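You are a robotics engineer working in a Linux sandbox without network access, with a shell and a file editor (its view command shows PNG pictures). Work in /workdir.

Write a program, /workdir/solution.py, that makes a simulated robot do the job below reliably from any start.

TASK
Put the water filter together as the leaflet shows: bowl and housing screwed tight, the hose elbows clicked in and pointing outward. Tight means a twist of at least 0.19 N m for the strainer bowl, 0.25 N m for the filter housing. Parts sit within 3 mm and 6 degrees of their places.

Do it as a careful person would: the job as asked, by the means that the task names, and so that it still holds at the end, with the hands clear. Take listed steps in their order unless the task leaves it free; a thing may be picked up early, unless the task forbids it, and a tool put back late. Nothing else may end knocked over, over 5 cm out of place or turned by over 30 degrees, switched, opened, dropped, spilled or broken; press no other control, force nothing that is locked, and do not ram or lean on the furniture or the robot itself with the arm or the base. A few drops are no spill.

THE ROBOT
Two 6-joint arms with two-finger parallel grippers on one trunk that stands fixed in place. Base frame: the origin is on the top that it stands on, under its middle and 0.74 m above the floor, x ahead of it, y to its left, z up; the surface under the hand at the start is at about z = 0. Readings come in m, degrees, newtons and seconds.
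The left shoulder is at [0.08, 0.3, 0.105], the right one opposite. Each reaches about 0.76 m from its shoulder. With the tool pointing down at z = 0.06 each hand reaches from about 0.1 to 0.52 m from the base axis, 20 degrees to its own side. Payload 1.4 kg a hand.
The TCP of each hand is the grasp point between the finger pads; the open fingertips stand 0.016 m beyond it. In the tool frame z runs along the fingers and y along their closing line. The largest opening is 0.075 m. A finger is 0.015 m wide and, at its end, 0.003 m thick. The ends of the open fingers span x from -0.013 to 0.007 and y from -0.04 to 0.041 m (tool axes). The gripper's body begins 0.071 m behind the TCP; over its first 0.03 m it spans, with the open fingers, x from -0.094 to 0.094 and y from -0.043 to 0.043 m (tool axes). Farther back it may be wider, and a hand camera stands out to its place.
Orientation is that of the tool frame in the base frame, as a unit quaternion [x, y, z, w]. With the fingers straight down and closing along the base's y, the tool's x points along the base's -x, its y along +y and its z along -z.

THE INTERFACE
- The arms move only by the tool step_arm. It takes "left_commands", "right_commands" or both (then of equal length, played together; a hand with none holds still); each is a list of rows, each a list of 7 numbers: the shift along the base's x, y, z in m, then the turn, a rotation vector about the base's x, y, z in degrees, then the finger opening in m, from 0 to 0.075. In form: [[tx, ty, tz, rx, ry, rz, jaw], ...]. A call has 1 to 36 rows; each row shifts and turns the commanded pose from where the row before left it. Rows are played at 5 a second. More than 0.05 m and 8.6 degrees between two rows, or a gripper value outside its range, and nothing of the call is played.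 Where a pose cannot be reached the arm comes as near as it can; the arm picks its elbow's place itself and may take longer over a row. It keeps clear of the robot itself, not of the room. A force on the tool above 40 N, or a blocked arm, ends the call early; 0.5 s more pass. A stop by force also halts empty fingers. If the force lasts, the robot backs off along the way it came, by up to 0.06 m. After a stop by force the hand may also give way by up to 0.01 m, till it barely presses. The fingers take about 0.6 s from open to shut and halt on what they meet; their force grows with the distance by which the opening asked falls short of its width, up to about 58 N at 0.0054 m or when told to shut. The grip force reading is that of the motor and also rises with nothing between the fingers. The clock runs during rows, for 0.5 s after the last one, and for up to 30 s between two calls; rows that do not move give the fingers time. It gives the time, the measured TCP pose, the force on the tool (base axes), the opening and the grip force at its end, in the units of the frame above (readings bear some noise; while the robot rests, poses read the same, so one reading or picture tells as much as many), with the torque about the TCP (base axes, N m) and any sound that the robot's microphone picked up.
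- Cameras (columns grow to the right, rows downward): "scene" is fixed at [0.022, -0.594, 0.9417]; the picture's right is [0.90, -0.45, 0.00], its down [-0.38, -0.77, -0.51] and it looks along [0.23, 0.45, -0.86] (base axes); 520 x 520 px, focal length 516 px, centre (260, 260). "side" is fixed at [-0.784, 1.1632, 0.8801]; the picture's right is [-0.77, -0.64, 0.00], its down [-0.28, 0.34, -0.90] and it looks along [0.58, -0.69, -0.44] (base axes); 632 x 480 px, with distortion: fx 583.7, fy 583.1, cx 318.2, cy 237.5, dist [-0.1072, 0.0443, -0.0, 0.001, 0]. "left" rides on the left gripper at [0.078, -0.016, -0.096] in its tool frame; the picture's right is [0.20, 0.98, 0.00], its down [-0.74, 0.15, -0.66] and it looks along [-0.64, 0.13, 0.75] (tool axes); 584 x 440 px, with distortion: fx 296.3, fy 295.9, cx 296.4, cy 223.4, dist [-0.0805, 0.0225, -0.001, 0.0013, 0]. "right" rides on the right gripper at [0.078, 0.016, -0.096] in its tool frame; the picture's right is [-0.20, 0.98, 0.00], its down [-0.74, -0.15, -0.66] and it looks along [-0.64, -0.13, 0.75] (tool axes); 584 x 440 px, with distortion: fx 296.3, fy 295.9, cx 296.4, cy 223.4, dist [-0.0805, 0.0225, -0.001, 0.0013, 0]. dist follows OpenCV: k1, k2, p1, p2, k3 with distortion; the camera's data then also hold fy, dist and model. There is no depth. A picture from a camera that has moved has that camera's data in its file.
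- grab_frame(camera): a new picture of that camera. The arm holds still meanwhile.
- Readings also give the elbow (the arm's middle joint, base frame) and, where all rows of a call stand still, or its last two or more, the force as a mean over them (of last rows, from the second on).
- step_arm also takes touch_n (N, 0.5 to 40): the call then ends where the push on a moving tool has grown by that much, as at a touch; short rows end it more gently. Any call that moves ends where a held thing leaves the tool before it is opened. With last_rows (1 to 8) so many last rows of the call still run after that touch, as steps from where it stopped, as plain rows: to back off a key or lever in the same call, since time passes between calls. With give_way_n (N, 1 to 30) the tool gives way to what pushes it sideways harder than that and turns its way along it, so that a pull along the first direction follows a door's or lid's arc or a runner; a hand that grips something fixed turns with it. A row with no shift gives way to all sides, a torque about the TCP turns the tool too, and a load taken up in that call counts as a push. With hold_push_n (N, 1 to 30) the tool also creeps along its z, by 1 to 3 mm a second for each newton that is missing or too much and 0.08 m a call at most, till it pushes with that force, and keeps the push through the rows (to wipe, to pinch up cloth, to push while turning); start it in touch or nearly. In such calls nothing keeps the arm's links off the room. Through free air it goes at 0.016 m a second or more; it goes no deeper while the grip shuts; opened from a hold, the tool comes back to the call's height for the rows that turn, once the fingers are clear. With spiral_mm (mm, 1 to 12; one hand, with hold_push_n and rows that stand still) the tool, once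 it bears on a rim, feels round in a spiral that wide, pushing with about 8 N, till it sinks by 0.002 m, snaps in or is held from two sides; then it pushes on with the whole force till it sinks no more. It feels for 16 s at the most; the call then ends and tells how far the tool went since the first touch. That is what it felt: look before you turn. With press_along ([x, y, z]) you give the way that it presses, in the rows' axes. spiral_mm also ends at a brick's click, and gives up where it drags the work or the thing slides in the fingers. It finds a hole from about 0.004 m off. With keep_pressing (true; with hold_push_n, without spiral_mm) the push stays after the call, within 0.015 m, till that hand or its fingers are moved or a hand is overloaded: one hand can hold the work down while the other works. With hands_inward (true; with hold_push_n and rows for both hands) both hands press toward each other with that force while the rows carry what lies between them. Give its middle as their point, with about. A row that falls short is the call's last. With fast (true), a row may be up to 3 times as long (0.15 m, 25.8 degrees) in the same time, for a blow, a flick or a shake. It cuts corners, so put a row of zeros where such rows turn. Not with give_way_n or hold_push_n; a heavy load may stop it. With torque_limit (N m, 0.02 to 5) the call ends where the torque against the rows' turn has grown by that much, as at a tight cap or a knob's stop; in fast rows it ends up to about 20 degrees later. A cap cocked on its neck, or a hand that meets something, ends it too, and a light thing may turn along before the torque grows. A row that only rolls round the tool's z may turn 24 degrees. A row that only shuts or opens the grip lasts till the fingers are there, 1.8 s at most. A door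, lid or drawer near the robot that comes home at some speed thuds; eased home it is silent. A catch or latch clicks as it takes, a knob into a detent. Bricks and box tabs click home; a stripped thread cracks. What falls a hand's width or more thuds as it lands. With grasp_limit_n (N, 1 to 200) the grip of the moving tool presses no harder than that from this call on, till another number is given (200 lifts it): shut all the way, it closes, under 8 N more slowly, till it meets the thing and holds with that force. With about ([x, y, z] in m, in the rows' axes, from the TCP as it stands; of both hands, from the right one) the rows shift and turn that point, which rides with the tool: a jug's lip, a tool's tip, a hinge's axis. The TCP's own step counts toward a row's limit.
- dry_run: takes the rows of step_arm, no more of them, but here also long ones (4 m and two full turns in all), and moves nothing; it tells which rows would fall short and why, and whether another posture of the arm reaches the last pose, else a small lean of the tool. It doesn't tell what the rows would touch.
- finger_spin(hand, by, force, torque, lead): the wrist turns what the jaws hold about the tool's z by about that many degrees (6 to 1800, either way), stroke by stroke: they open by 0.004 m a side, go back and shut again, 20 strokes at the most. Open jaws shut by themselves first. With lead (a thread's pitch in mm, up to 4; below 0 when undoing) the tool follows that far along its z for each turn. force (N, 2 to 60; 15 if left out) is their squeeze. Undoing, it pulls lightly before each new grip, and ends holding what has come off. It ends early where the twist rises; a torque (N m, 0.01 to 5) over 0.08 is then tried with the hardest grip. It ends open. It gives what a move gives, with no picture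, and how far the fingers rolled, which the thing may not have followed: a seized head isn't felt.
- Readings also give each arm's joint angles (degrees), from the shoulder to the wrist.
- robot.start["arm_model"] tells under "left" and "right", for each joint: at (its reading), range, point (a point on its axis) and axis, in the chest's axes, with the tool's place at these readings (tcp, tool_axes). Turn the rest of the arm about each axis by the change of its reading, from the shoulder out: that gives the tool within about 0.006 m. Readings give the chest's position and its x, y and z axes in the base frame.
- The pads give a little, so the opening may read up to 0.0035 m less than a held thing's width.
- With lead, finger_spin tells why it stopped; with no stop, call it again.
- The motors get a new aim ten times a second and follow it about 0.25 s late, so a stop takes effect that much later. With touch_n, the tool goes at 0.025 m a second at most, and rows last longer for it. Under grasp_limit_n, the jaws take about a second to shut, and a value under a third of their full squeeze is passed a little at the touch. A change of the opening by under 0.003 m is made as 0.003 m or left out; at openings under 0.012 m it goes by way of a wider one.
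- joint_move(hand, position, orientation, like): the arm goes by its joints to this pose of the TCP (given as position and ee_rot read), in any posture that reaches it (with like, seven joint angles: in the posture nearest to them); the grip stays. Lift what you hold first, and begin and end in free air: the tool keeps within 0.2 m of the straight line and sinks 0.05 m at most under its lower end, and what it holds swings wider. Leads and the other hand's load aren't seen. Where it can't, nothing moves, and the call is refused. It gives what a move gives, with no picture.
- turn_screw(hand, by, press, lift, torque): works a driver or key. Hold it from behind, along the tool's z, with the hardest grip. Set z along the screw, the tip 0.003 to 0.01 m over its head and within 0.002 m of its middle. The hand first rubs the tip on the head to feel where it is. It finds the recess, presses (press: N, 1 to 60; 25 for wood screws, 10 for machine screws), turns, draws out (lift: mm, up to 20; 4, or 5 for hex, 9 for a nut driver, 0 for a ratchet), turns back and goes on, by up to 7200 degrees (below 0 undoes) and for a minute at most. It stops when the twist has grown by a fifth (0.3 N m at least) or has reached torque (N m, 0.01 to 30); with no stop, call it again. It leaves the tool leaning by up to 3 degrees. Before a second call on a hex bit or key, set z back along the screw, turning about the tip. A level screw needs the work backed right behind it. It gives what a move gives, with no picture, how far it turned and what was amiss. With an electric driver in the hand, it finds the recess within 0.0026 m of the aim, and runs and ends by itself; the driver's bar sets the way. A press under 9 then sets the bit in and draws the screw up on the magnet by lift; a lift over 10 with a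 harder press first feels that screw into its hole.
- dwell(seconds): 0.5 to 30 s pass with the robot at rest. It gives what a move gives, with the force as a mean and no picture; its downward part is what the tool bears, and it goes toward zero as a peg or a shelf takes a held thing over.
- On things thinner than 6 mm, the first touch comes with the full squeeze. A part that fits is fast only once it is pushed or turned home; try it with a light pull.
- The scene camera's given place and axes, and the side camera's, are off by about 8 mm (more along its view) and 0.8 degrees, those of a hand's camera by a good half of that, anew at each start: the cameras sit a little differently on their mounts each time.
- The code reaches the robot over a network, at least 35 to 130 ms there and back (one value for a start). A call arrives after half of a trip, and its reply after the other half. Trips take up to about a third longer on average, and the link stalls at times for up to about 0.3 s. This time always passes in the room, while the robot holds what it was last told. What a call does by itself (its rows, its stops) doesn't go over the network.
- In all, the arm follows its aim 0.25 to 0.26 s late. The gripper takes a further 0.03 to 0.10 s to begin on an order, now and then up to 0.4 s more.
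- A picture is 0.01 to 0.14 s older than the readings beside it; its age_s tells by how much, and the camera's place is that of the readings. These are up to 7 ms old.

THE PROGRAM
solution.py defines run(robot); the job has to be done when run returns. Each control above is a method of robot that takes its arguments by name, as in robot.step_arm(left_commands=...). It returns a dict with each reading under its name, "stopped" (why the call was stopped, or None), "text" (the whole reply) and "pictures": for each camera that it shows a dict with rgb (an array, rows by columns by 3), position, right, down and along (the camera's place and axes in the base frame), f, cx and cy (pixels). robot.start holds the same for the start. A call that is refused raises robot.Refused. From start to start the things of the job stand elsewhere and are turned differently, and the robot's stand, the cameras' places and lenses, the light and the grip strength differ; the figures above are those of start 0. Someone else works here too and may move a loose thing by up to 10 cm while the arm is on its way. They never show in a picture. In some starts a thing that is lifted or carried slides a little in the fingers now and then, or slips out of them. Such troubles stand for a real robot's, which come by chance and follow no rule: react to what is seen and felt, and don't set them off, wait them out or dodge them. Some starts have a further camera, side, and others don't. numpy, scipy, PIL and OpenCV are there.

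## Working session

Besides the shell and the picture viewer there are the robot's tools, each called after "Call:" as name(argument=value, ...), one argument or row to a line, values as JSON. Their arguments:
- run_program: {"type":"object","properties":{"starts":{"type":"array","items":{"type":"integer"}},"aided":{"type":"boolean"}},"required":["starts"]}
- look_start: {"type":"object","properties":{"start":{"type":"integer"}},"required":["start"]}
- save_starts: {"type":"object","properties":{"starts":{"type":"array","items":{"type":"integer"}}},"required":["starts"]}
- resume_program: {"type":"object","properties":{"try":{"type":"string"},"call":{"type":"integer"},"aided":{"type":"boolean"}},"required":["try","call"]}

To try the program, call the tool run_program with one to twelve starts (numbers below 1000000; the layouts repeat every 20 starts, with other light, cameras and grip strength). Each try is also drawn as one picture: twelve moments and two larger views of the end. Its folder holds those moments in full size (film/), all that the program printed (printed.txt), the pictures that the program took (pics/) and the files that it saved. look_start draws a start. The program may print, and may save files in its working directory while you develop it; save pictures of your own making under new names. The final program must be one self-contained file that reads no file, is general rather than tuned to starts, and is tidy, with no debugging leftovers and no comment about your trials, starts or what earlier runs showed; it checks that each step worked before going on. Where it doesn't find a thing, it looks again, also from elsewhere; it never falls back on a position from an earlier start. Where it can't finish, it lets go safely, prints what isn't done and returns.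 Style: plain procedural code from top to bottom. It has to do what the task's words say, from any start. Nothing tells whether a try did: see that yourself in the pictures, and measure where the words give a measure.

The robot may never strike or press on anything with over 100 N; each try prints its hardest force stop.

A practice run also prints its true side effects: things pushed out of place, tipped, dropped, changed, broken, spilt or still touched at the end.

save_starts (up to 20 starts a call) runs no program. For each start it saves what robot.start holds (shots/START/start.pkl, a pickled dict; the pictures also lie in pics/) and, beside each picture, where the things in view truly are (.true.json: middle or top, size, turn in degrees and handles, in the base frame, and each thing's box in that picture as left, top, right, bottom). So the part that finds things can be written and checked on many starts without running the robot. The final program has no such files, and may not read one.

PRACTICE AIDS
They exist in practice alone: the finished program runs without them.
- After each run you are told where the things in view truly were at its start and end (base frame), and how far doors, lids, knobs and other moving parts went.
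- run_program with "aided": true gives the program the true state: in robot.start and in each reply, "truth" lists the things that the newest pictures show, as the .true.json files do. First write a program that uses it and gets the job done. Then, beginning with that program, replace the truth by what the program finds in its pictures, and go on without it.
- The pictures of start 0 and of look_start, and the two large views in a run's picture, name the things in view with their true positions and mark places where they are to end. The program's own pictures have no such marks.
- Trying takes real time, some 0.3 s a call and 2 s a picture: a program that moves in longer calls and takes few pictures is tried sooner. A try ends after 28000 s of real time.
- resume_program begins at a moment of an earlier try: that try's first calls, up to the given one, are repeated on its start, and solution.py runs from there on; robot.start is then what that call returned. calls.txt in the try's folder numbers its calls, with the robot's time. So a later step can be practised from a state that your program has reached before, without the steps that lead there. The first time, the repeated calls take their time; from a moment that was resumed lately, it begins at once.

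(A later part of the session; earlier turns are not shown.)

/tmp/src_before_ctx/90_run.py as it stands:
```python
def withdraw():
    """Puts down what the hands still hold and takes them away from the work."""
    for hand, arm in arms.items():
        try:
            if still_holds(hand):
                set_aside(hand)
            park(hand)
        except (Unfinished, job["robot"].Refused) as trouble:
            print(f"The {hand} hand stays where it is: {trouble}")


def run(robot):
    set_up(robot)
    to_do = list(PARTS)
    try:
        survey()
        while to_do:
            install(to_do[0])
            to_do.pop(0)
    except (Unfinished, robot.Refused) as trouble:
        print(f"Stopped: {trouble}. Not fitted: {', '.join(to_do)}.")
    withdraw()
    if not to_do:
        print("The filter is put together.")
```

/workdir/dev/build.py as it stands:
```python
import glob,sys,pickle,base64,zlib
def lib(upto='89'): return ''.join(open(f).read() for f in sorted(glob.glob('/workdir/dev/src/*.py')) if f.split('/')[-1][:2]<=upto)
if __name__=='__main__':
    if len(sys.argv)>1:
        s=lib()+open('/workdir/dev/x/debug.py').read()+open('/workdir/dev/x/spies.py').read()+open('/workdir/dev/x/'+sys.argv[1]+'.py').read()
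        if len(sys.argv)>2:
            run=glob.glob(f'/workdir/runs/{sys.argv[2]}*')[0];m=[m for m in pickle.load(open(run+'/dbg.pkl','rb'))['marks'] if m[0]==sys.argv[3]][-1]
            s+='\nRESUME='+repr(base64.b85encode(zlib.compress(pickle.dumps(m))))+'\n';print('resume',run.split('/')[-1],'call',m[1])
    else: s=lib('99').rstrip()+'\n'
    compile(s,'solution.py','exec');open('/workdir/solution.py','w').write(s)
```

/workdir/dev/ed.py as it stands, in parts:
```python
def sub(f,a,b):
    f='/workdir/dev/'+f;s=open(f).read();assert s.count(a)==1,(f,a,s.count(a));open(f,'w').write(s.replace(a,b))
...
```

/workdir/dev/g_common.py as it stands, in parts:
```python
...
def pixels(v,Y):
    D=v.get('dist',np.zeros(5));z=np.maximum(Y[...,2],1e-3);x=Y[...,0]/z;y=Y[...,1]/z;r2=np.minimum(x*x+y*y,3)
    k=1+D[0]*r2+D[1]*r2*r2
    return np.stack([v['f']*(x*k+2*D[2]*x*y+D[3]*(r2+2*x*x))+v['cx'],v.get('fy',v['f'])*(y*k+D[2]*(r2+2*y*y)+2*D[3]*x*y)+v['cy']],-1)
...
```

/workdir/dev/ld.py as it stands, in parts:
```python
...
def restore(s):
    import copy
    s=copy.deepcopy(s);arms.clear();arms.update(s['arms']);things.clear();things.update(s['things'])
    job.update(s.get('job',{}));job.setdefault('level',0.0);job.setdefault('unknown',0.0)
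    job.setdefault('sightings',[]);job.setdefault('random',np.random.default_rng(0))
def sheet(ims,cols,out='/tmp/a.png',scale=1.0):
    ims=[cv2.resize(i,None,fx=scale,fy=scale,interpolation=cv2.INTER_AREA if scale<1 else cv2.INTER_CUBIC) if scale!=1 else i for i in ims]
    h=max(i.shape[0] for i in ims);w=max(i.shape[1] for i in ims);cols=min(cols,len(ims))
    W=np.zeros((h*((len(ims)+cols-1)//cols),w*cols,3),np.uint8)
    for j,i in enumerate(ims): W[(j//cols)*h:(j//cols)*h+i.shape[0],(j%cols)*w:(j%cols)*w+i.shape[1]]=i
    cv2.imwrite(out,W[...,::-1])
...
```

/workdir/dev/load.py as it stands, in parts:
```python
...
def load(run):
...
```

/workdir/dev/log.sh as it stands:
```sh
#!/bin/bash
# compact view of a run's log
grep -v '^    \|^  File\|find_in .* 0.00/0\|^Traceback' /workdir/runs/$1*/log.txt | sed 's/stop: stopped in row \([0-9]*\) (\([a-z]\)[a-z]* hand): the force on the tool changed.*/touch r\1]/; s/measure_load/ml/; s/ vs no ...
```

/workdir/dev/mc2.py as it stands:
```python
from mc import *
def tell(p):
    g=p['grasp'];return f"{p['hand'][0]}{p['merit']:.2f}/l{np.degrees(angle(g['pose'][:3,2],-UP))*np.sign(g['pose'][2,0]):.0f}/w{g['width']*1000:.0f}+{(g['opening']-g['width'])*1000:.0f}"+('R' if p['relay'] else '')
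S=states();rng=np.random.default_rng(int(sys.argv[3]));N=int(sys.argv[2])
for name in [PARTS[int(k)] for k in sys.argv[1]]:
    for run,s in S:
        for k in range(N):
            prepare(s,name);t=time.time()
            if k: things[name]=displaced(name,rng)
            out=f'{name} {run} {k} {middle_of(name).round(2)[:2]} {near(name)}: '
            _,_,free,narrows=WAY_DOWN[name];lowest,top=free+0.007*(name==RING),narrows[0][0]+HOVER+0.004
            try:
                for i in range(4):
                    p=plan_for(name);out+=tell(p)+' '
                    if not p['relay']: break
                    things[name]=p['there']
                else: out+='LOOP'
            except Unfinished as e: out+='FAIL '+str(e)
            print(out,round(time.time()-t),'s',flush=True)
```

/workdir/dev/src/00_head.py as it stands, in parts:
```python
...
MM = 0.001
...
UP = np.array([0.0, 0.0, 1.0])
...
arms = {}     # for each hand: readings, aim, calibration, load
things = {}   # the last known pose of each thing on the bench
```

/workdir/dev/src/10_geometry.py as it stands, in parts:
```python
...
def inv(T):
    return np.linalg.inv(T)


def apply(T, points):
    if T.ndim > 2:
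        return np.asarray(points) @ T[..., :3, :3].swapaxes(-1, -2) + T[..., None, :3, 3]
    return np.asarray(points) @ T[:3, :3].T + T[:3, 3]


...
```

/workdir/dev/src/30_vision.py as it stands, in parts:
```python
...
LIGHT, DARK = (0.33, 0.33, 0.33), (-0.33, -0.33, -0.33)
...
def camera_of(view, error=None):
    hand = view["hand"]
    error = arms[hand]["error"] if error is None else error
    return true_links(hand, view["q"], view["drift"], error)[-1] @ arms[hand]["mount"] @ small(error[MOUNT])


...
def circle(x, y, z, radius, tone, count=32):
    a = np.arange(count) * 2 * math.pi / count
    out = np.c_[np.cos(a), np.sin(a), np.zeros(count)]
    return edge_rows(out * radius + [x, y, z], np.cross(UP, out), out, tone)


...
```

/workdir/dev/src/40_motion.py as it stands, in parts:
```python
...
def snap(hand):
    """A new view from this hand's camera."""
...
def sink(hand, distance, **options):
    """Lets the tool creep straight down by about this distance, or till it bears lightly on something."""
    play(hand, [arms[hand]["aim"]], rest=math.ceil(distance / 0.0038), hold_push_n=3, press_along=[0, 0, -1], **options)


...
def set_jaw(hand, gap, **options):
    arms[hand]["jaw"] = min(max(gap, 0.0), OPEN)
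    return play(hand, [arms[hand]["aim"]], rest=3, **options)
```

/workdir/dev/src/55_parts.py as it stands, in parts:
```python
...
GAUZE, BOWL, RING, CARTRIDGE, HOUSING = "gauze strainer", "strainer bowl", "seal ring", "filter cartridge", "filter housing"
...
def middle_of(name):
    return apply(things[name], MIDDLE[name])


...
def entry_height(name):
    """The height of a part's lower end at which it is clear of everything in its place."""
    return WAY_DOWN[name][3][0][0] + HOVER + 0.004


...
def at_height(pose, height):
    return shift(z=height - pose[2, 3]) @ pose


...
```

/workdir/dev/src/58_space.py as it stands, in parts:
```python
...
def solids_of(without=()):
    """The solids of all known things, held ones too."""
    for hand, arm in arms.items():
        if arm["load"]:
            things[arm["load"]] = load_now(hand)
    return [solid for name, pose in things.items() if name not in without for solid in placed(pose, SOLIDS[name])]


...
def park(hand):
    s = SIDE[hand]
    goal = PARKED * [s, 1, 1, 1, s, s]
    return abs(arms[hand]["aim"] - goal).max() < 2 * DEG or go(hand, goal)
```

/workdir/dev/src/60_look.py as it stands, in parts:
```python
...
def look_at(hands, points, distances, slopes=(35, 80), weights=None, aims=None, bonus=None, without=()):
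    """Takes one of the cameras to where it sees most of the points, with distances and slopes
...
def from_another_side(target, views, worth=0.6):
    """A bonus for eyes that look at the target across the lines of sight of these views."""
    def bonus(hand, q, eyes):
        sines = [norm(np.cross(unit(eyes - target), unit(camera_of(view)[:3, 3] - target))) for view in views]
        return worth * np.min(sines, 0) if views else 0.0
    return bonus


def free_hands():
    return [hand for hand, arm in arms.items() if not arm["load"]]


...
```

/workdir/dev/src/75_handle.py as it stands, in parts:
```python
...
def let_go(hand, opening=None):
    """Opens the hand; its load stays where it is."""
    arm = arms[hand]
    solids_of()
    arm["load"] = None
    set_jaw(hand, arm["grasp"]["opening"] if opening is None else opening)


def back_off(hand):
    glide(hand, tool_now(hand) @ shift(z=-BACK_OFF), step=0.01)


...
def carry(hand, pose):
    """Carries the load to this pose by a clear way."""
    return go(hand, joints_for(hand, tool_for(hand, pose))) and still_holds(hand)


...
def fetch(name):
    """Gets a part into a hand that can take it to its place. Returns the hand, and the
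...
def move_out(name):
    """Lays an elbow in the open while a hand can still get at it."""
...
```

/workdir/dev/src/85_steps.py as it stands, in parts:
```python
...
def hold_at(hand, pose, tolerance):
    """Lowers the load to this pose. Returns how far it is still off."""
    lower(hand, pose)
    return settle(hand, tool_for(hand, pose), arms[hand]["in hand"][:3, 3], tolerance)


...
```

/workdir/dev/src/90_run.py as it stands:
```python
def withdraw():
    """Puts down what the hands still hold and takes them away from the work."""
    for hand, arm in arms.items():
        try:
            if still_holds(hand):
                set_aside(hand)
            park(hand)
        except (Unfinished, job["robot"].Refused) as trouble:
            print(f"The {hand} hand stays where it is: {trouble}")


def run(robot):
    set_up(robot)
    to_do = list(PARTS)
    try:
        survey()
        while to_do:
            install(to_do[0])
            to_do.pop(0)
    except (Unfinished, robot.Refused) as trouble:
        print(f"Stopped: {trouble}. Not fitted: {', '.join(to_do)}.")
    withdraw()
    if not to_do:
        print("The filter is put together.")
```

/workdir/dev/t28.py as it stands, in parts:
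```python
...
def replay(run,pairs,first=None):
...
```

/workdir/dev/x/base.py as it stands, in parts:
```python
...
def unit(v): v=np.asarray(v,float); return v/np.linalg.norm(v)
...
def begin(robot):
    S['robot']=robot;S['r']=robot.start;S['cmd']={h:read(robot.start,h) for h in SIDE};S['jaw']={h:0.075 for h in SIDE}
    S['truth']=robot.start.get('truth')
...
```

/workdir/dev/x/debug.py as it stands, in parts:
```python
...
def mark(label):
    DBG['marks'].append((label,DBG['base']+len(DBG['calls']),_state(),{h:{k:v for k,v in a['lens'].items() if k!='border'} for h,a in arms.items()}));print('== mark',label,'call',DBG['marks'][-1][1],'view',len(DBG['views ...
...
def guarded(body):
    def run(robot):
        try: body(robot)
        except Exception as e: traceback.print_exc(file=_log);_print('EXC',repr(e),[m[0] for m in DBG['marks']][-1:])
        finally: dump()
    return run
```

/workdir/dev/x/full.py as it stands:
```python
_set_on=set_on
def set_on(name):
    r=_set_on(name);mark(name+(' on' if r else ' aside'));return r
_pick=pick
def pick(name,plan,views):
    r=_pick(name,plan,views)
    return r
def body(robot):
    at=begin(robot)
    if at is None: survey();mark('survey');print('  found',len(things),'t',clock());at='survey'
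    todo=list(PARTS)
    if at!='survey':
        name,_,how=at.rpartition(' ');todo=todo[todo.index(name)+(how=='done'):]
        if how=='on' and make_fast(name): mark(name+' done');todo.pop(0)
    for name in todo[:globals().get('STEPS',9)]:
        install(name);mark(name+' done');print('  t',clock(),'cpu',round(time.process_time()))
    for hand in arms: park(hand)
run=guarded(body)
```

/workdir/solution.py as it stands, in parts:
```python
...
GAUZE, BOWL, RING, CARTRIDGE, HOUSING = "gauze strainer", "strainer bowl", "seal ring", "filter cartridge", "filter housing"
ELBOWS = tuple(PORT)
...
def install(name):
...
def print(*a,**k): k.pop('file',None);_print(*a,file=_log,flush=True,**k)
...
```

```bash
cd /workdir/dev; cat ed.py; cat t48.py; cat t45.py; ./log.sh 030_start16 | head -80; nproc; free -g
```

```text
def sub(f,a,b):
    f='/workdir/dev/'+f;s=open(f).read();assert s.count(a)==1,(f,a,s.count(a));open(f,'w').write(s.replace(a,b))
def cut(f,a,b,new):
    """replace from the start of a up to the start of b (or the end)"""
    f='/workdir/dev/'+f;s=open(f).read();assert s.count(a)==1,(f,a,s.count(a));i=s.index(a);j=s.index(b,i+1) if b else len(s);open(f,'w').write(s[:i]+new+s[j:])
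from mc import *
exec(open('mc2.py').read().split('S=states')[0].split('\n',1)[1])
for run,s in states():
    restore(s)
    for a in arms.values(): a['failed']=[]
    out=run+' ';t=time.time()
    for name in PARTS:
        if name in (GAUZE,CARTRIDGE):
            for e in ELBOWS:
                p=way_out(e)
                if p: out+=f'[out {e[0]} {tell(p)}] ';things[e]=p['there']
        out+=name.split()[-1][:2].upper()+':'
        try:
            for i in range(4):
                p=plan_for(name);out+=tell(p)+' ' if p['merit']<0.6 or p['relay'] else ''
                if not p['relay']: break
                things[name]=p['there']
            else: out+='LOOP'
        except Unfinished as e: out+='FAIL '
        things[name]=seat_of(name)
    print(out,round(time.time()-t),flush=True)
from ld import *
ims=[]
for run in ('030_start17','030_start18','029_start13'):
    D,V=load(run)
    k=[m for m in D['marks'] if m[0]=='strainer bowl done'][0][1]
    c=0
    for v in V:
        if v['call']<k: continue
        restore(v['state']);cam=camera_of(v);P=points_on(BOWL)
        ok=in_sight(v,cam,P,0.25)&~hidden(P,cam[:3,3],screens_in(v,(BOWL,GAUZE,'head')))
        slope=math.degrees(math.asin(unit(cam[:3,3]-middle_of(BOWL))[2]))
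        if ok.mean()>0.9 and slope<50 and c<4:
            c+=1;p=middle_of(BOWL);uv=pixels(v,apply(inv(cam),p));s=int(0.1*v['f']/norm(cam[:3,3]-p)*1.2)
            im=cv2.resize(cv2.getRectSubPix(v['rgb'],(s,s),tuple(map(float,uv))),(380,380),interpolation=cv2.INTER_CUBIC)
            up=pixels(v,apply(inv(cam),p+0.01*UP))-uv
            im=np.rot90(im,int(round(math.atan2(up[0],-up[1])/(math.pi/2)))%4).copy()
            cv2.putText(im,f"{v['n']} {slope:.0f}",(5,25),0,0.8,(255,255,255),2);ims.append(im)
sheet(ims,4)
== mark survey call 86 view 33
 found 11 t 313.4
 plan_for gauze left merit 0.88 lean 12 w26
 close_on True gap 24.4 force 10.8
 ml True [37, 36] [1.6 0.4 1.1] [ 0.1 -0.4 -0. ]
 ml True [39, 38] [1.7 0.4 0.9] [ 0. -0.1 -0. ]
 sink [][ 0.2 -0.8 3.7]
 sink ['spiral_mm'][ 0.4 -2.1 -2.2]
 bring_down True at [ 0.4 -2.1 -2.2]
== mark gauze on call 135 view 40
 find_on_head gauze [-0.4 -0.6 -0.3] [0. 0.8 0. ]
== mark gauze done call 141 view 42
 t 435.2 cpu 49
 find_open_end [(42, 0.0), (43, 0.0), (44, 2.7), (45, 2.2)]
 plan_for bowl left merit 0.60 lean 68 w48
 close_on True gap 46.6 force 34.8
 sink [][-0.7 -1.7 11.5]
 bring_down True at [-0.7 -1.7 11.5]
== mark bowl on call 180 view 47
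 plan_strokes left 26 lean 8.0
 twist None; plan_strokes left 26 lean 8.0
 twist None; plan_strokes left 26 lean 8.0
 twist None; find_open_end [(49, -0.0), (50, -0.0), (51, 2.7), (52, 0.4), (53, 1.5)]
 plan_for bowl left merit 0.25 lean -112 w48 RELAY to [0.22 0.1 0.02] z[-0.5 -0.9 0. ]
 close_on True gap 47.8 force 33.5
 [ 245 touch r9]
 plan_for bowl right merit 0.73 lean 42 w48
 close_on True gap 47.2 force 33.8
 sink [][ 1.3 -0. 16.2]
 bring_down True at [ 1.3 -0. 16.2]
== mark bowl on call 296 view 58
 plan_strokes left 26 lean 8.0
 twist None; plan_strokes left 26 lean 8.0
 twist None; plan_strokes left 26 lean 8.0
 twist None; find_in bowl 0.31/1
 find_in bowl 0.32/1
 find_in bowl 0.48/3
 find_in bowl 0.69/3
 search_for bowl [374. 163.9 65.9]
 find_open_end [(75, 0.0), (76, -0.0), (77, 0.0), (78, -1.3), (79, 0.0), (80, 1.6), (81, 0.0)]
 plan_for bowl left merit 0.58 lean -68 w48
 close_on True gap 47.2 force 32.7
 settle 3.7mm 8 calls
 settle 3.4mm 1 calls
 settle 3.0mm 1 calls
 settle 2.7mm 0 calls
 settle 2.4mm 0 calls
 [ 423 touch r2]
 settle 9.7mm 4 calls
 sink [][-4.2 -5.3 24.9]
 sink ['spiral_mm'][-3.3 -2.5 24.1]
 [ 430 touch r5]
 settle 11.9mm 0 calls
 sink [][-5.9 -8.6 26.9]
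 sink ['spiral_mm'][ -8.4 -13.8 27.2]
 bring_down False at [ -8.4 -13.8 27.2]
 settle 2.8mm 8 calls
 settle 3.4mm 1 calls
 settle 3.9mm 0 calls
 settle 3.6mm 1 calls
 settle 3.6mm 0 calls
 [ 455 touch r2]
 settle 9.7mm 3 calls
 sink [][-4.6 -5.5 24.9]
 sink ['spiral_mm'][-3.9 -1.7 24.7]
 [ 461 touch r3]
 settle 8.8mm 5 calls
 sink [][-1.3 -3. 24.1]
 sink ['spiral_mm'][ 0.4 -2.6 23.5]
 bring_down False at [ 0.4 -2.6 23.5]
 settle 2.7mm 8 calls
 settle 3.0mm 0 calls
 settle 3.0mm 2 calls
 settle 3.0mm 0 calls
 settle 2.8mm 0 calls
 [ 489 touch r5]
 settle 12.3mm 0 calls
 sink [][-7.1 -9.7 26.6]
 sink ['spiral_mm'][ -8.8 -14.4 26.9]
 settle 9.9mm 1 calls
2
               total        used        free      shared  buff/cache   available
Mem:               3           0           3           0           0           3
Swap:              0           0           0
```

```bash
cd /workdir/dev; cat tt.py; python3 tt.py 030_start16 bowl gauze | head -40; cat calls.py; python3 calls.py 030_start16 160 186 left
```

```text
import pickle,sys,glob
import numpy as np
D=pickle.load(open(glob.glob(f'/workdir/runs/{sys.argv[1]}*')[0]+'/dbg.pkl','rb'))
last={}
for k,v in enumerate(D['views']):
    e=0
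    for x in v['truth']:
        n=x['name']
        if 'hose' in n: n+=str(e);e+=1
        c=(x['centre'],x['tilt'])
        if n in last and (np.linalg.norm(np.array(c[0])-last[n][0])>0.0025 or abs(c[1]-last[n][1])>3) and (len(sys.argv)<3 or any(a in n for a in sys.argv[2:])): print('view',k,'call',v['call']+D['base'],n,x['centre'],'yaw',x['yaw'],'tilt',x['tilt'])
        last[n]=c
view 36 call 115 gauze strainer [0.349, 0.098, 0.094] yaw -32.0 tilt 0
view 40 call 139 gauze strainer [0.351, 0.098, 0.074] yaw -33.0 tilt 0
view 47 call 211 gauze strainer [0.423, 0.223, 0.013] yaw -165.0 tilt 90
view 47 call 211 strainer bowl [0.435, 0.118, 0.024] yaw 1.0 tilt 90
view 55 call 251 strainer bowl [0.216, 0.066, 0.024] yaw -33.0 tilt 90
view 58 call 340 strainer bowl [0.374, 0.148, 0.066] yaw -11.0 tilt 90
view 83 call 506 strainer bowl [0.167, 0.19, 0.024] yaw 27.0 tilt 90
view 90 call 537 strainer bowl [0.219, 0.216, 0.024] yaw -3.0 tilt 90
view 93 call 645 strainer bowl [0.35, 0.098, 0.071] yaw -67.0 tilt 0
from ld import *
def calls(run,a,b,hand,ref=None):
    D,V=load(run);base=D['base']
    for k in range(a,b):
        name,kw,r=D['calls'][k-1-base]
        if hand+'_position' not in r or name=='grab_frame': print(k,name);continue
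        rows=kw.get(hand+'_commands')
        if rows is None: continue
        s=np.array(rows).sum(0)
        print(k,len(rows),'cmd',mm(s[:3]),s[3:6].round(0),'jaw',mm(rows[-1][6]),{x:y for x,y in kw.items() if 'commands' not in x} or '','| p',mm(np.array(r[hand+'_position'])-(0 if ref is None else ref)),'gap',mm(r[hand+'_finger_gap']),'g',r[hand+'_grasp_force'],'F',r.get(hand+'_mean force',r[hand+'_force']),'T',r[hand+'_ft_torque'],r.get('heard',''),'STOP' if r['stopped'] else '')
if __name__=='__main__': calls(sys.argv[1],int(sys.argv[2]),int(sys.argv[3]),sys.argv[4])
160 7 cmd [ 0.2 -0.1 40.1] [-0. -0. -0.] jaw 0.0  | p [286.6 257.3  70.7] gap 46.6 g 34.4 F [0.07, -0.1, -0.6] T [-0.03, -0.03, -0.03]  
161 36 cmd [  55.4 -149.   100.8] [ 145.  -19. -106.] jaw 0.0  | p [343.1 110.  173.1] gap 46.6 g 33.8 F [0.3, -1.0, -0.2] T [-0.02, 0.03, 0.02]  
162 6 cmd [ -2.6  -4.9 -29. ] [ 3. -0. -1.] jaw 0.0  | p [340.6 104.3 143.7] gap 46.6 g 33.8 F [-0.07, 0.07, 0.0] T [-0.05, 0.0, 0.02]  
163 3 cmd [-0.2  0.  -1.1] [ 0. -0. -0.] jaw 0.0 {'touch_n': 4} | p [340.5 104.1 142. ] gap 46.6 g 34.5 F [-0.01, -0.43, -0.17] T [-0.03, 0.01, -0.03]  
164 12 cmd [ -0.4   0.1 -39.3] [-0. -0.  0.] jaw 0.0 {'touch_n': 4} | p [339.7 103.7 103.6] gap 46.6 g 34.2 F [-0.11, -0.29, -0.31] T [0.01, 0.0, -0.03]  
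165 2 cmd [ 0.2  0.5 -0.7] [ 0. -0.  0.] jaw 0.0  | p [340.3 104.5 102.5] gap 46.6 g 34.0 F [-0.7, 0.3, -0.4] T [-0.03, -0.02, 0.02]  
166 2 cmd [0.2 0.5 0.1] [-0. -0.  0.] jaw 0.0  | p [339.8 105.6 102.2] gap 46.6 g 34.1 F [-0.8, 0.3, -0.7] T [-0.01, -0.01, 0.01]  
167 2 cmd [ 0.5 -0.3  0.3] [ 0. -0.  0.] jaw 0.0  | p [339.6 105.5 102.3] gap 46.6 g 34.5 F [-0.3, 1.0, 0.2] T [0.01, -0.02, 0.01]  
168 2 cmd [ 0.6 -0.4  0.2] [ 0. -0.  0.] jaw 0.0  | p [340.3 104.9 103.2] gap 46.6 g 34.4 F [0.3, 0.5, 0.2] T [0.01, 0.01, -0.01]  
169 2 cmd [ 0.3  0.2 -0.4] [0. 0. 0.] jaw 0.0  | p [340.8 105.  103.4] gap 46.6 g 34.1 F [-0.2, 0.2, 0.0] T [-0.01, -0.01, 0.0]  
170 2 cmd [-0.   0.2 -0.5] [0. 0. 0.] jaw 0.0  | p [340.9 104.4 101.8] gap 46.6 g 34.1 F [1.2, 0.8, 0.3] T [0.03, 0.03, -0.02]  
171 2 cmd [-0.2  0.5  0.7] [-0. -0. -0.] jaw 0.0  | p [340.8 104.4 101.9] gap 46.6 g 34.7 F [1.0, -0.6, -1.1] T [-0.02, 0.0, 0.01]  
172 2 cmd [-0.2  0.5  0.5] [ 0. -0. -0.] jaw 0.0  | p [340.7 104.8 101.9] gap 46.6 g 34.5 F [-0.3, -0.9, -1.0] T [0.02, 0.01, 0.01]  
173 4 cmd [-0.2  0.4 -5.8] [-0. -0.  0.] jaw 0.0 {'touch_n': 4} | p [340.6 105.2  99.3] gap 46.6 g 34.1 F [-0.05, -0.39, 0.14] T [0.0, -0.03, 0.02]  
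174 2 cmd [-0.   0.  -2.2] [0. 0. 0.] jaw 0.0  | p [340.1 104.2  96.5] gap 46.4 g 33.9 F [-0.2, 1.6, -0.1] T [-0.01, 0.03, -0.04]  
175 2 cmd [-0.1  0.2 -0.3] [ 0.  0. -0.] jaw 0.0  | p [339.8 105.2  95.7] gap 46.4 g 33.8 F [0.7, -0.5, 0.5] T [0.02, 0.05, -0.02]  
176 2 cmd [ 0.2 -0.4  0.3] [ 0. -0. -0.] jaw 0.0  | p [339.8 105.5  95.2] gap 46.4 g 33.8 F [-0.6, 1.0, -0.9] T [-0.02, 0.01, 0.02]  
177 2 cmd [ 0.2 -0.7  0.7] [-0.  0.  0.] jaw 0.0  | p [340.5 104.7  96.1] gap 46.4 g 33.8 F [0.3, 0.4, -0.3] T [0.02, -0.01, -0.02]  
178 3 cmd [0. 0. 0.] [0. 0. 0.] jaw 0.0 {'hold_push_n': 3, 'press_along': [0, 0, -1]} | p [341.3 103.6  93.1] gap 46.4 g 33.7 F [-0.24, 0.43, 1.37] T [-0.01, 0.1, -0.01]  
179 4 cmd [0. 0. 0.] [0. 0. 0.] jaw 64.0  | p [341.5 103.3  92.3] gap 63.6 g 0.0 F [-0.26, 0.07, 0.7] T [0.0, -0.04, 0.0]  
180 7 cmd [-41.4 -10.5  14.2] [0. 1. 1.] jaw 64.0  | p [300.1  94.4 101.4] gap 63.6 g 0.1 F [0.48, 1.12, -0.03] T [0.0, 0.03, 0.05]  
181 36 cmd [ 24.4 -10.   30.6] [-116.   40.  128.] jaw 64.0  | p [325.8  84.  135. ] gap 63.6 g 0.2 F [1.4, -1.0, 0.8] T [0.03, 0.0, 0.01]  
182 9 cmd [20.5  4.1  7.6] [-6.  5. 25.] jaw 64.0  | p [344.   88.2 142.3] gap 63.6 g 0.0 F [-1.2, 0.73, -0.81] T [0.02, 0.01, -0.03]  
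183 2 cmd [ 1.3 -0.6  3.3] [-0.  0.  1.] jaw 64.0  | p [345.1  86.8 145.8] gap 63.6 g 0.0 F [-0.2, -0.1, 0.4] T [0.02, -0.01, -0.01]  
184 8 cmd [  5.    4.9 -44.8] [0. 0. 0.] jaw 64.0 {'touch_n': 10} | p [349.4  90.9 102. ] gap 63.6 g 0.1 F [-0.51, 0.32, 0.46] T [0.01, 0.03, 0.0]  
185 2 cmd [ 0.4  0.6 -0.8] [ 0. -0. -0.] jaw 64.0  | p [349.9  91.2 101.3] gap 63.6 g 0.2 F [-0.1, 0.7, 0.1] T [0.02, 0.01, 0.02]  
```

```bash
cd /workdir/runs/030_start16; ls; ls film; cat printed.txt | head -30; sed -n 158,190p calls.txt | cut -c1-200
```

```text
calls.txt
dbg.pkl
film
film.png
log.txt
pics
printed.txt
solution.py
00_0s.png
01_56s.png
02_117s.png
03_187s.png
04_344s.png
05_493s.png
06_761s.png
07_1061s.png
08_1343s.png
09_1570s.png
10_1938s.png
11_2230s.png
EXC Unfinished('no way to bring the green elbow to its place') ['filter housing done']
158 472.2 s step_arm
159 473.4 s step_arm
160 475.4 s step_arm
161 483.9 s step_arm
162 485.7 s step_arm
163 486.8 s step_arm
164 489.8 s step_arm
165 490.8 s step_arm
166 491.8 s step_arm
167 492.8 s step_arm
168 493.7 s step_arm
169 494.7 s step_arm
170 495.6 s step_arm
171 496.6 s step_arm
172 497.6 s step_arm
173 498.9 s step_arm
174 499.9 s step_arm
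175 500.9 s step_arm
176 501.8 s step_arm
177 502.8 s step_arm
178 504.0 s step_arm
179 505.9 s step_arm
180 507.9 s step_arm
181 516.2 s step_arm
182 518.5 s step_arm
183 519.5 s step_arm
184 522.3 s step_arm
185 523.2 s step_arm
186 524.2 s step_arm
187 529.4 s step_arm
188 531.1 s step_arm
189 533.1 s step_arm
190 534.8 s step_arm
```

```bash
cd /workdir/dev; cat > /tmp/e1.py <<'EOF'
import sys; sys.path.insert(0,'/workdir/dev')
from ed import *
sub('src/90_run.py',"""        while to_do:
            install(to_do[0])
""","""        while to_do:
            for elbow in ELBOWS if to_do[0] in (GAUZE, CARTRIDGE) else ():
                move_out(elbow)
            install(to_do[0])
""")
sub('x/full.py',"""        install(name);mark""","""        for elbow in ELBOWS if name in (GAUZE, CARTRIDGE) else (): move_out(elbow)
        install(name);mark""")
EOF
python3 /tmp/e1.py
cat > replay.py <<'EOF'
# python3 replay.py RUN first last pics...: a solution.py that replays calls first..last and prints the truth after the listed calls
import pickle,sys,glob
D=pickle.load(open(glob.glob(f'/workdir/runs/{sys.argv[1]}*')[0]+'/dbg.pkl','rb'))
a,b=int(sys.argv[2]),int(sys.argv[3]);pics=[int(x) for x in sys.argv[6:]]
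calls=[(k,)+D['calls'][k-1-D['base']][:2] for k in range(a,b+1)]
open('/workdir/solution.py','w').write(f'''
CALLS={calls!r}
def run(robot):
    def show(k):
        for cam in {sys.argv[5].split(',')!r}:
            r=robot.grab_frame(camera=cam)
        print(k,[(x['name'][-6:],x['centre'],x['tilt']) for x in r['truth'] if any(n in x['name'] for n in {sys.argv[4].split(',')!r})])
    if {a-1} in {pics}: show({a-1})
    for k,name,kw in CALLS:
        getattr(robot,name)(**kw)
        if k in {pics}: show(k)
''')
EOF
python3 replay.py 030_start16 179 186 bowl,gauze left,scene 178 179 180 181 182 184 186
```

```text
(no output)
```

Call:
resume_program(
  try="030_start16",
  call=178,
  aided=true,
)

```text
start 16: the program ran to its end; ended at 524 s after 22 calls; force stops 0; side effects: none; picture: runs/031_start16/film.png
truly, at the start (base frame, m): gauze strainer middle [0.574, 0.352, 0.02], turned 0.0 degrees; seal ring middle [0.302, -0.267, 0.02], turned 112.0 degrees; filter cartridge middle [0.428, -0.302, 0.04], turned 19.0 degrees; strainer bowl middle [0.296, 0.264, 0.024], turned 172.0 degrees; filter housing middle [0.517, -0.329, 0.029], turned -93.0 degrees; hose elbow middle [0.268, 0.141, 0.013], turned 121.0 degrees; hose elbow middle [0.286, 0.449, 0.008], turned 108.0 degrees; seal rest middle [0.302, -0.267, 0.009], turned -68.0 degrees; elbow block middle [0.425, 0.34, 0.013], turned -90.0 degrees; filter leaflet middle [0.591, -0.012, 0.133], turned -90.0 degrees
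truly, at the end (base frame, m): gauze strainer middle [0.214, 0.098, 0.013], turned -165.0 degrees; seal ring middle [0.302, -0.267, 0.02], turned 112.0 degrees; filter cartridge middle [0.428, -0.302, 0.04], turned 19.0 degrees; strainer bowl middle [0.457, 0.178, 0.024], turned 10.0 degrees; filter housing middle [0.517, -0.329, 0.029], turned -93.0 degrees; hose elbow middle [0.268, 0.141, 0.013], turned 121.0 degrees; hose elbow middle [0.286, 0.449, 0.008], turned 108.0 degrees; seal rest middle [0.302, -0.267, 0.009], turned -68.0 degrees; filter leaflet middle [0.591, -0.012, 0.133], turned -90.0 degrees; elbow block middle [0.425, 0.34, 0.013], turned -90.0 degrees
178 [('rainer', [0.351, 0.098, 0.074], 0), ('r bowl', [0.351, 0.098, 0.085], 5)]
179 [('rainer', [0.243, 0.105, 0.013], 90), ('r bowl', [0.457, 0.178, 0.024], 90)]
180 [('rainer', [0.214, 0.098, 0.013], 90), ('r bowl', [0.457, 0.178, 0.024], 90)]
181 [('rainer', [0.214, 0.098, 0.013], 90), ('r bowl', [0.457, 0.178, 0.024], 90)]
182 [('rainer', [0.214, 0.098, 0.013], 90), ('r bowl', [0.457, 0.178, 0.024], 90)]
184 [('rainer', [0.214, 0.098, 0.013], 90), ('r bowl', [0.457, 0.178, 0.024], 90)]
186 [('rainer', [0.214, 0.098, 0.013], 90), ('r bowl', [0.457, 0.178, 0.024], 90)]
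```

```bash
cd /workdir/runs/031_start16; ls pics | tail -20; cat > /tmp/v.py <<'EOF'
import cv2,glob,numpy as np
fs=sorted(glob.glob('/workdir/runs/031_start16/pics/*.png'))[-14:]
L=[cv2.imread(f)[::-1,::-1] for f in fs if 'left' in f][:2]
S=[cv2.resize(cv2.imread(f)[60:280,100:392],(584,440),interpolation=cv2.INTER_CUBIC) for f in fs if 'scene' in f][:2]
cv2.imwrite('/tmp/a.png',np.vstack([np.hstack(L),np.hstack(S)]));print('ok')
EOF
python3 /tmp/v.py
```

```text
220_left.json
220_left.png
221_scene.json
221_scene.png
223_left.json
223_left.png
224_scene.json
224_scene.png
226_left.json
226_left.png
227_scene.json
227_scene.png
230_left.json
230_left.png
231_scene.json
231_scene.png
234_left.json
234_left.png
235_scene.json
235_scene.png
ok
```

```bash
cd /workdir/runs/031_start16; ls pics | head -12; cat calls.txt | tail -25
```

```text
214_left.json
214_left.png
215_scene.json
215_scene.png
217_left.json
217_left.png
218_scene.json
218_scene.png
220_left.json
220_left.png
221_scene.json
221_scene.png
176 501.8 s step_arm
177 502.8 s step_arm
178 504.0 s step_arm
179 504.0 s grab_frame
180 504.1 s grab_frame
181 506.1 s step_arm
182 506.1 s grab_frame
183 506.2 s grab_frame
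184 508.1 s step_arm
185 508.2 s grab_frame
186 508.2 s grab_frame
187 516.0 s step_arm
188 516.0 s grab_frame
189 516.1 s grab_frame
190 518.5 s step_arm
191 518.5 s grab_frame
192 518.6 s grab_frame
193 519.6 s step_arm
194 522.3 s step_arm
195 522.4 s grab_frame
196 522.4 s grab_frame
197 523.4 s step_arm
198 524.4 s step_arm
199 524.4 s grab_frame
200 524.5 s grab_frame
```

View /tmp/a.png

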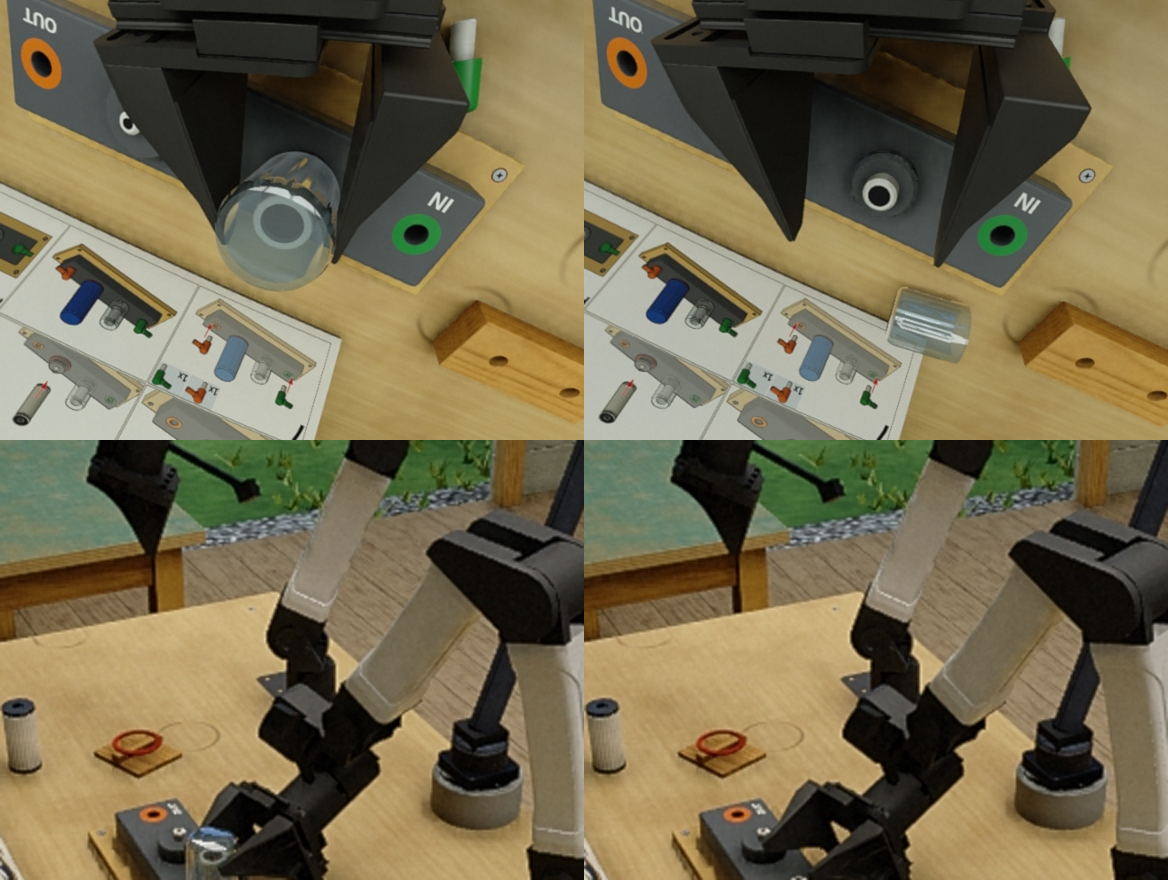

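```bash
cd /workdir; cat > solution.py <<'EOF'
def run(robot):
    def show(k):
        r=robot.grab_frame(camera='left')
        print(k,r['time'] if 'time' in r else '',[(x['name'][-6:],x['centre'],x['tilt'],x['yaw']) for x in r['truth'] if 'strainer' in x['name']])
    show('start')
    for gap in (0.046,0.049,0.052,0.055,0.058,0.064):
        r=robot.step_arm(left_commands=[[0,0,0,0,0,0,gap]])
        print(r['left_finger_gap'],r['left_grasp_force'],r['left_force'],r.get('heard'))
        show(gap)
EOF
```

```text
(no output)
```

Call:
resume_program(
  try="030_start16",
  call=178,
  aided=true,
)

```text
start 16: the program ran to its end; ended at 511 s after 13 calls; force stops 0; side effects: none; picture: runs/032_start16/film.png
truly, at the start (base frame, m): gauze strainer middle [0.574, 0.352, 0.02], turned 0.0 degrees; seal ring middle [0.302, -0.267, 0.02], turned 112.0 degrees; filter cartridge middle [0.428, -0.302, 0.04], turned 19.0 degrees; strainer bowl middle [0.296, 0.264, 0.024], turned 172.0 degrees; filter housing middle [0.517, -0.329, 0.029], turned -93.0 degrees; hose elbow middle [0.268, 0.141, 0.013], turned 121.0 degrees; hose elbow middle [0.286, 0.449, 0.008], turned 108.0 degrees; seal rest middle [0.302, -0.267, 0.009], turned -68.0 degrees; elbow block middle [0.425, 0.34, 0.013], turned -90.0 degrees; filter leaflet middle [0.591, -0.012, 0.133], turned -90.0 degrees
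truly, at the end (base frame, m): gauze strainer middle [0.351, 0.098, 0.074], turned -34.0 degrees; seal ring middle [0.302, -0.267, 0.02], turned 112.0 degrees; filter cartridge middle [0.428, -0.302, 0.04], turned 19.0 degrees; strainer bowl middle [0.35, 0.098, 0.079], turned -177.0 degrees; filter housing middle [0.517, -0.329, 0.029], turned -93.0 degrees; hose elbow middle [0.268, 0.141, 0.013], turned 121.0 degrees; hose elbow middle [0.286, 0.449, 0.008], turned 108.0 degrees; seal rest middle [0.302, -0.267, 0.009], turned -68.0 degrees; filter leaflet middle [0.591, -0.012, 0.133], turned -90.0 degrees; elbow block middle [0.425, 0.34, 0.013], turned -90.0 degrees
start  [('rainer', [0.351, 0.098, 0.074], 0, -33.0), ('r bowl', [0.351, 0.098, 0.085], 5, -174.0)]
0.0468 8.1 [-0.1, -0.1, 1.3] None
0.046  [('rainer', [0.351, 0.098, 0.074], 0, -33.0), ('r bowl', [0.351, 0.098, 0.085], 5, -174.0)]
0.0478 0.6 [0.4, 2.1, -0.1] None
0.049  [('rainer', [0.351, 0.098, 0.074], 0, -34.0), ('r bowl', [0.35, 0.098, 0.079], 0, -177.0)]
0.052 0.0 [-0.6, -0.5, -0.6] None
0.052  [('rainer', [0.351, 0.098, 0.074], 0, -34.0), ('r bowl', [0.35, 0.098, 0.079], 0, -177.0)]
0.0548 0.0 [0.1, -0.2, 0.0] None
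0.055  [('rainer', [0.351, 0.098, 0.074], 0, -34.0), ('r bowl', [0.35, 0.098, 0.079], 0, -177.0)]
0.058 0.0 [-0.3, 0.5, -0.5] None
0.058  [('rainer', [0.351, 0.098, 0.074], 0, -34.0), ('r bowl', [0.35, 0.098, 0.079], 0, -177.0)]
0.064 0.2 [-0.2, -0.2, 0.4] None
0.064  [('rainer', [0.351, 0.098, 0.074], 0, -34.0), ('r bowl', [0.35, 0.098, 0.079], 0, -177.0)]
```

```bash
cd /workdir/dev; cat > /tmp/e2.py <<'EOF'
import sys; sys.path.insert(0,'/workdir/dev')
from ed import *
sub('src/75_handle.py','''    """Opens the hand; its load stays where it is."""
    arm = arms[hand]
    solids_of()
    arm["load"] = None
''','''    """Eases the grip, so that the load settles between the fingers, and then opens the hand."""
    arm = arms[hand]
    solids_of()
    arm["load"] = None
    for gap in arm["gap"] + np.array([-0.4, 2.7]) * MM if arm["gap"] > 0.015 else ():
        set_jaw(hand, gap)
''')
EOF
python3 /tmp/e2.py
cat > x/bowlx.py <<'EOF'
def many(hand,label,n):
    mark(label)
    vs=[snap(hand)] if arms[hand]['load'] else []
    for k in range(n):
        solids_of();foot=things[BOWL][:3,3]
        points=np.vstack([circle(0,0,z,0.02,LIGHT,8)[:,:3] for z in (-0.01,0.005,0.05)])+foot
        v=look_at(free_hands(),points,(0.13,0.22),((10,25),(25,40),(40,60))[k%3],bonus=from_another_side(foot,vs,0.5),without=(BOWL,'head',GAUZE))
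        if v is not None: vs.append(v)
    for h in free_hands(): park(h)
def body(robot):
    begin(robot)
    hand,there=fetch(BOWL)
    carry(hand,at_height(there,entry_height(BOWL)))
    hold_at(hand,at_height(there,0.103),MM);many(hand,'high',3)
    hold_at(hand,at_height(there,0.065),0.5*MM);many(hand,'low',6)
    hold_at(hand,at_height(there,0.0575),0.5*MM)
    sink(hand,0.009);snap(hand);sink(hand,0.004,spiral_mm=4);mark('sunk');snap(hand)
    let_go(hand);snap(hand);back_off(hand);snap(hand)
    many(hand,'stands',6)
run=guarded(body)
EOF
python3 build.py bowlx 030_start16 'gauze strainer done'; for r in 029_start11 029_start12 029_start13 029_start14 030_start15 030_start17 030_start18 030_start19 030_start34; do echo $r; ./log.sh $r | grep -A1 'plan_for bowl\|mark gauze done' | grep 'plan_for\|mark'; ./log.sh $r | grep -B2 'mark bowl on' | head -2; done
```

```text
resume 030_start16 call 141
029_start11
== mark gauze done call 131 view 40
 plan_for bowl left merit 0.70 lean 58 w48
 sink [][-0.4 -1. 12. ]
 bring_down True at [-0.4 -1. 12. ]
029_start12
== mark gauze done call 188 view 54
 plan_for bowl left merit 0.76 lean 42 w48
 sink [][ 0.2 -0.7 9.7]
 bring_down True at [ 0.2 -0.7 9.7]
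029_start13
== mark gauze done call 157 view 46
 plan_for bowl left merit 0.42 lean 112 w48 RELAY to [0.25 0.25 0.02] z[-0.5 -0.9 0. ]
 plan_for bowl right merit 0.77 lean 42 w48
 sink [][ 1.9 0.5 11.2]
 bring_down True at [ 1.9 0.5 11.2]
029_start14
== mark gauze done call 127 view 39
 plan_for bowl left merit 0.52 lean -79 w48
 sink [][-0. -1.1 9.2]
 bring_down True at [-0. -1.1 9.2]
030_start15
== mark gauze done call 126 view 42
 plan_for bowl left merit 0.57 lean -79 w48
 sink [][-0.9 -0.4 7.6]
 bring_down True at [-0.9 -0.4 7.6]
030_start17
== mark gauze done call 165 view 53
 plan_for bowl left merit 0.51 lean 68 w48 RELAY to [ 0.21 -0.04 0.02] z[0. 1. 0.]
 plan_for bowl left merit 0.74 lean 42 w48
 sink [][ 0.2 -0.8 10.6]
 bring_down True at [ 0.2 -0.8 10.6]
030_start18
== mark gauze done call 190 view 67
 plan_for bowl left merit 0.69 lean -68 w48
 sink [][-0.6 -1.4 10.3]
 bring_down True at [-0.6 -1.4 10.3]
030_start19
== mark gauze done call 145 view 51
 plan_for bowl right merit 0.76 lean 42 w48
 plan_for bowl right merit 0.69 lean 50 w48
 sink [][ 0.5 -1. 10.7]
 bring_down True at [ 0.5 -1. 10.7]
030_start34
== mark gauze done call 136 view 45
 plan_for bowl left merit 0.52 lean -79 w48
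 sink [][-0.4 -1.3 9.6]
 bring_down True at [-0.4 -1.3 9.6]
```

Call:
resume_program(
  try="030_start16",
  call=141,
  aided=true,
)

```text
start 16: the program ran to its end; ended at 666 s after 92 calls; force stops 0; side effects: none; picture: runs/033_start16/film.png
truly, at the start (base frame, m): gauze strainer middle [0.574, 0.352, 0.02], turned 0.0 degrees; seal ring middle [0.302, -0.267, 0.02], turned 112.0 degrees; filter cartridge middle [0.428, -0.302, 0.04], turned 19.0 degrees; strainer bowl middle [0.296, 0.264, 0.024], turned 172.0 degrees; filter housing middle [0.517, -0.329, 0.029], turned -93.0 degrees; hose elbow middle [0.268, 0.141, 0.013], turned 121.0 degrees; hose elbow middle [0.286, 0.449, 0.008], turned 108.0 degrees; seal rest middle [0.302, -0.267, 0.009], turned -68.0 degrees; elbow block middle [0.425, 0.34, 0.013], turned -90.0 degrees; filter leaflet middle [0.591, -0.012, 0.133], turned -90.0 degrees
truly, at the end (base frame, m): gauze strainer middle [0.349, 0.098, 0.074], turned -35.0 degrees; seal ring middle [0.302, -0.267, 0.02], turned 112.0 degrees; filter cartridge middle [0.428, -0.302, 0.04], turned 19.0 degrees; strainer bowl middle [0.35, 0.098, 0.079], turned -178.0 degrees; filter housing middle [0.517, -0.329, 0.029], turned -93.0 degrees; hose elbow middle [0.268, 0.141, 0.013], turned 121.0 degrees; hose elbow middle [0.286, 0.449, 0.008], turned 108.0 degrees; seal rest middle [0.302, -0.267, 0.009], turned -68.0 degrees; elbow block middle [0.425, 0.34, 0.013], turned -90.0 degrees
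```

```bash
cd /workdir/dev; ./log.sh 033_start16; python3 tt.py 033_start16 bowl; cat > t49.py <<'EOF'
from ld import *
def crop(v,p,size=0.11,px=330):
    cam=camera_of(v);uv=pixels(v,apply(inv(cam),p));s=size*v['f']/apply(inv(cam),p)[2]
    up=pixels(v,apply(inv(cam),p+0.01*UP))-uv
    M=cv2.getRotationMatrix2D(tuple(map(float,uv)),math.degrees(math.atan2(up[0],-up[1])),px/s);M[:,2]+=px/2-uv
    return cv2.warpAffine(v['rgb'],M,(px,px),flags=cv2.INTER_CUBIC),M
if __name__=='__main__':
    D,V=load(sys.argv[1]);k=[m for m in D['marks'] if m[0]=='high'][0][1]-D['base'];ims=[]
    for v in V:
        if v['call']<=k: continue
        restore(v['state']);solids_of();p=middle_of(BOWL)-0.006*UP;cam=camera_of(v)
        im,M=crop(v,p,px=300)
        cv2.putText(im,f"{v['n']} {v['hand'][0]} {math.degrees(math.asin(unit(cam[:3,3]-p)[2])):.0f}",(5,20),0,0.6,(255,0,255),2);ims.append(im)
    sheet(ims,5);print('ok')
EOF
python3 t49.py 033_start16;  python3 build.py bowlx 029_start11 'gauze strainer done'
```

```text
 find_open_end [(0, 0.0), (1, 0.0), (2, 2.4), (3, 2.0)]
 plan_for bowl left merit 0.60 lean 68 w48
 close_on True gap 46.4 force 35.1
== mark high call 169 view 5
== mark low call 186 view 9
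 sink [][-0.4 -0.5 12.8]
 sink ['spiral_mm'][ 0.1 -0.5 9. ]
== mark sunk call 209 view 17
== mark stands call 216 view 20
view 5 call 170 strainer bowl [0.351, 0.098, 0.134] yaw -173.0 tilt 1
view 9 call 187 strainer bowl [0.35, 0.099, 0.094] yaw -173.0 tilt 5
view 16 call 208 strainer bowl [0.349, 0.098, 0.084] yaw -173.0 tilt 5
view 17 call 210 strainer bowl [0.346, 0.098, 0.081] yaw -173.0 tilt 9
view 18 call 214 strainer bowl [0.35, 0.098, 0.079] yaw -176.0 tilt 0
ok
resume 029_start11 call 131
```

Call:
resume_program(
  try="029_start11",
  call=131,
  aided=true,
)

```text
start 11: the program ran to its end; ended at 652 s after 88 calls; force stops 0; side effects: none; picture: runs/034_start11/film.png
truly, at the start (base frame, m): gauze strainer middle [0.443, -0.128, 0.02], turned -165.0 degrees; seal ring middle [0.318, -0.346, 0.02], turned 109.0 degrees; filter cartridge middle [0.453, -0.53, 0.04], turned 110.0 degrees; strainer bowl middle [0.143, -0.073, 0.024], turned 121.0 degrees; filter housing middle [0.427, -0.319, 0.029], turned -115.0 degrees; hose elbow middle [0.164, 0.122, 0.008], turned -97.0 degrees; hose elbow middle [0.449, 0.027, 0.008], turned -105.0 degrees; elbow block middle [0.375, 0.19, 0.013], turned -90.0 degrees; seal rest middle [0.318, -0.346, 0.009], turned -71.0 degrees; filter leaflet middle [0.618, -0.201, 0.133], turned -89.0 degrees
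truly, at the end (base frame, m): gauze strainer middle [0.3, -0.052, 0.074], turned 149.0 degrees; seal ring middle [0.318, -0.346, 0.02], turned 109.0 degrees; filter cartridge middle [0.453, -0.53, 0.04], turned 110.0 degrees; strainer bowl middle [0.3, -0.052, 0.079], turned 39.0 degrees; filter housing middle [0.427, -0.319, 0.029], turned -115.0 degrees; hose elbow middle [0.164, 0.122, 0.008], turned -97.0 degrees; hose elbow middle [0.449, 0.027, 0.008], turned -105.0 degrees; seal rest middle [0.318, -0.346, 0.009], turned -71.0 degrees; elbow block middle [0.375, 0.19, 0.013], turned -90.0 degrees; filter leaflet middle [0.618, -0.201, 0.133], turned -89.0 degrees
```

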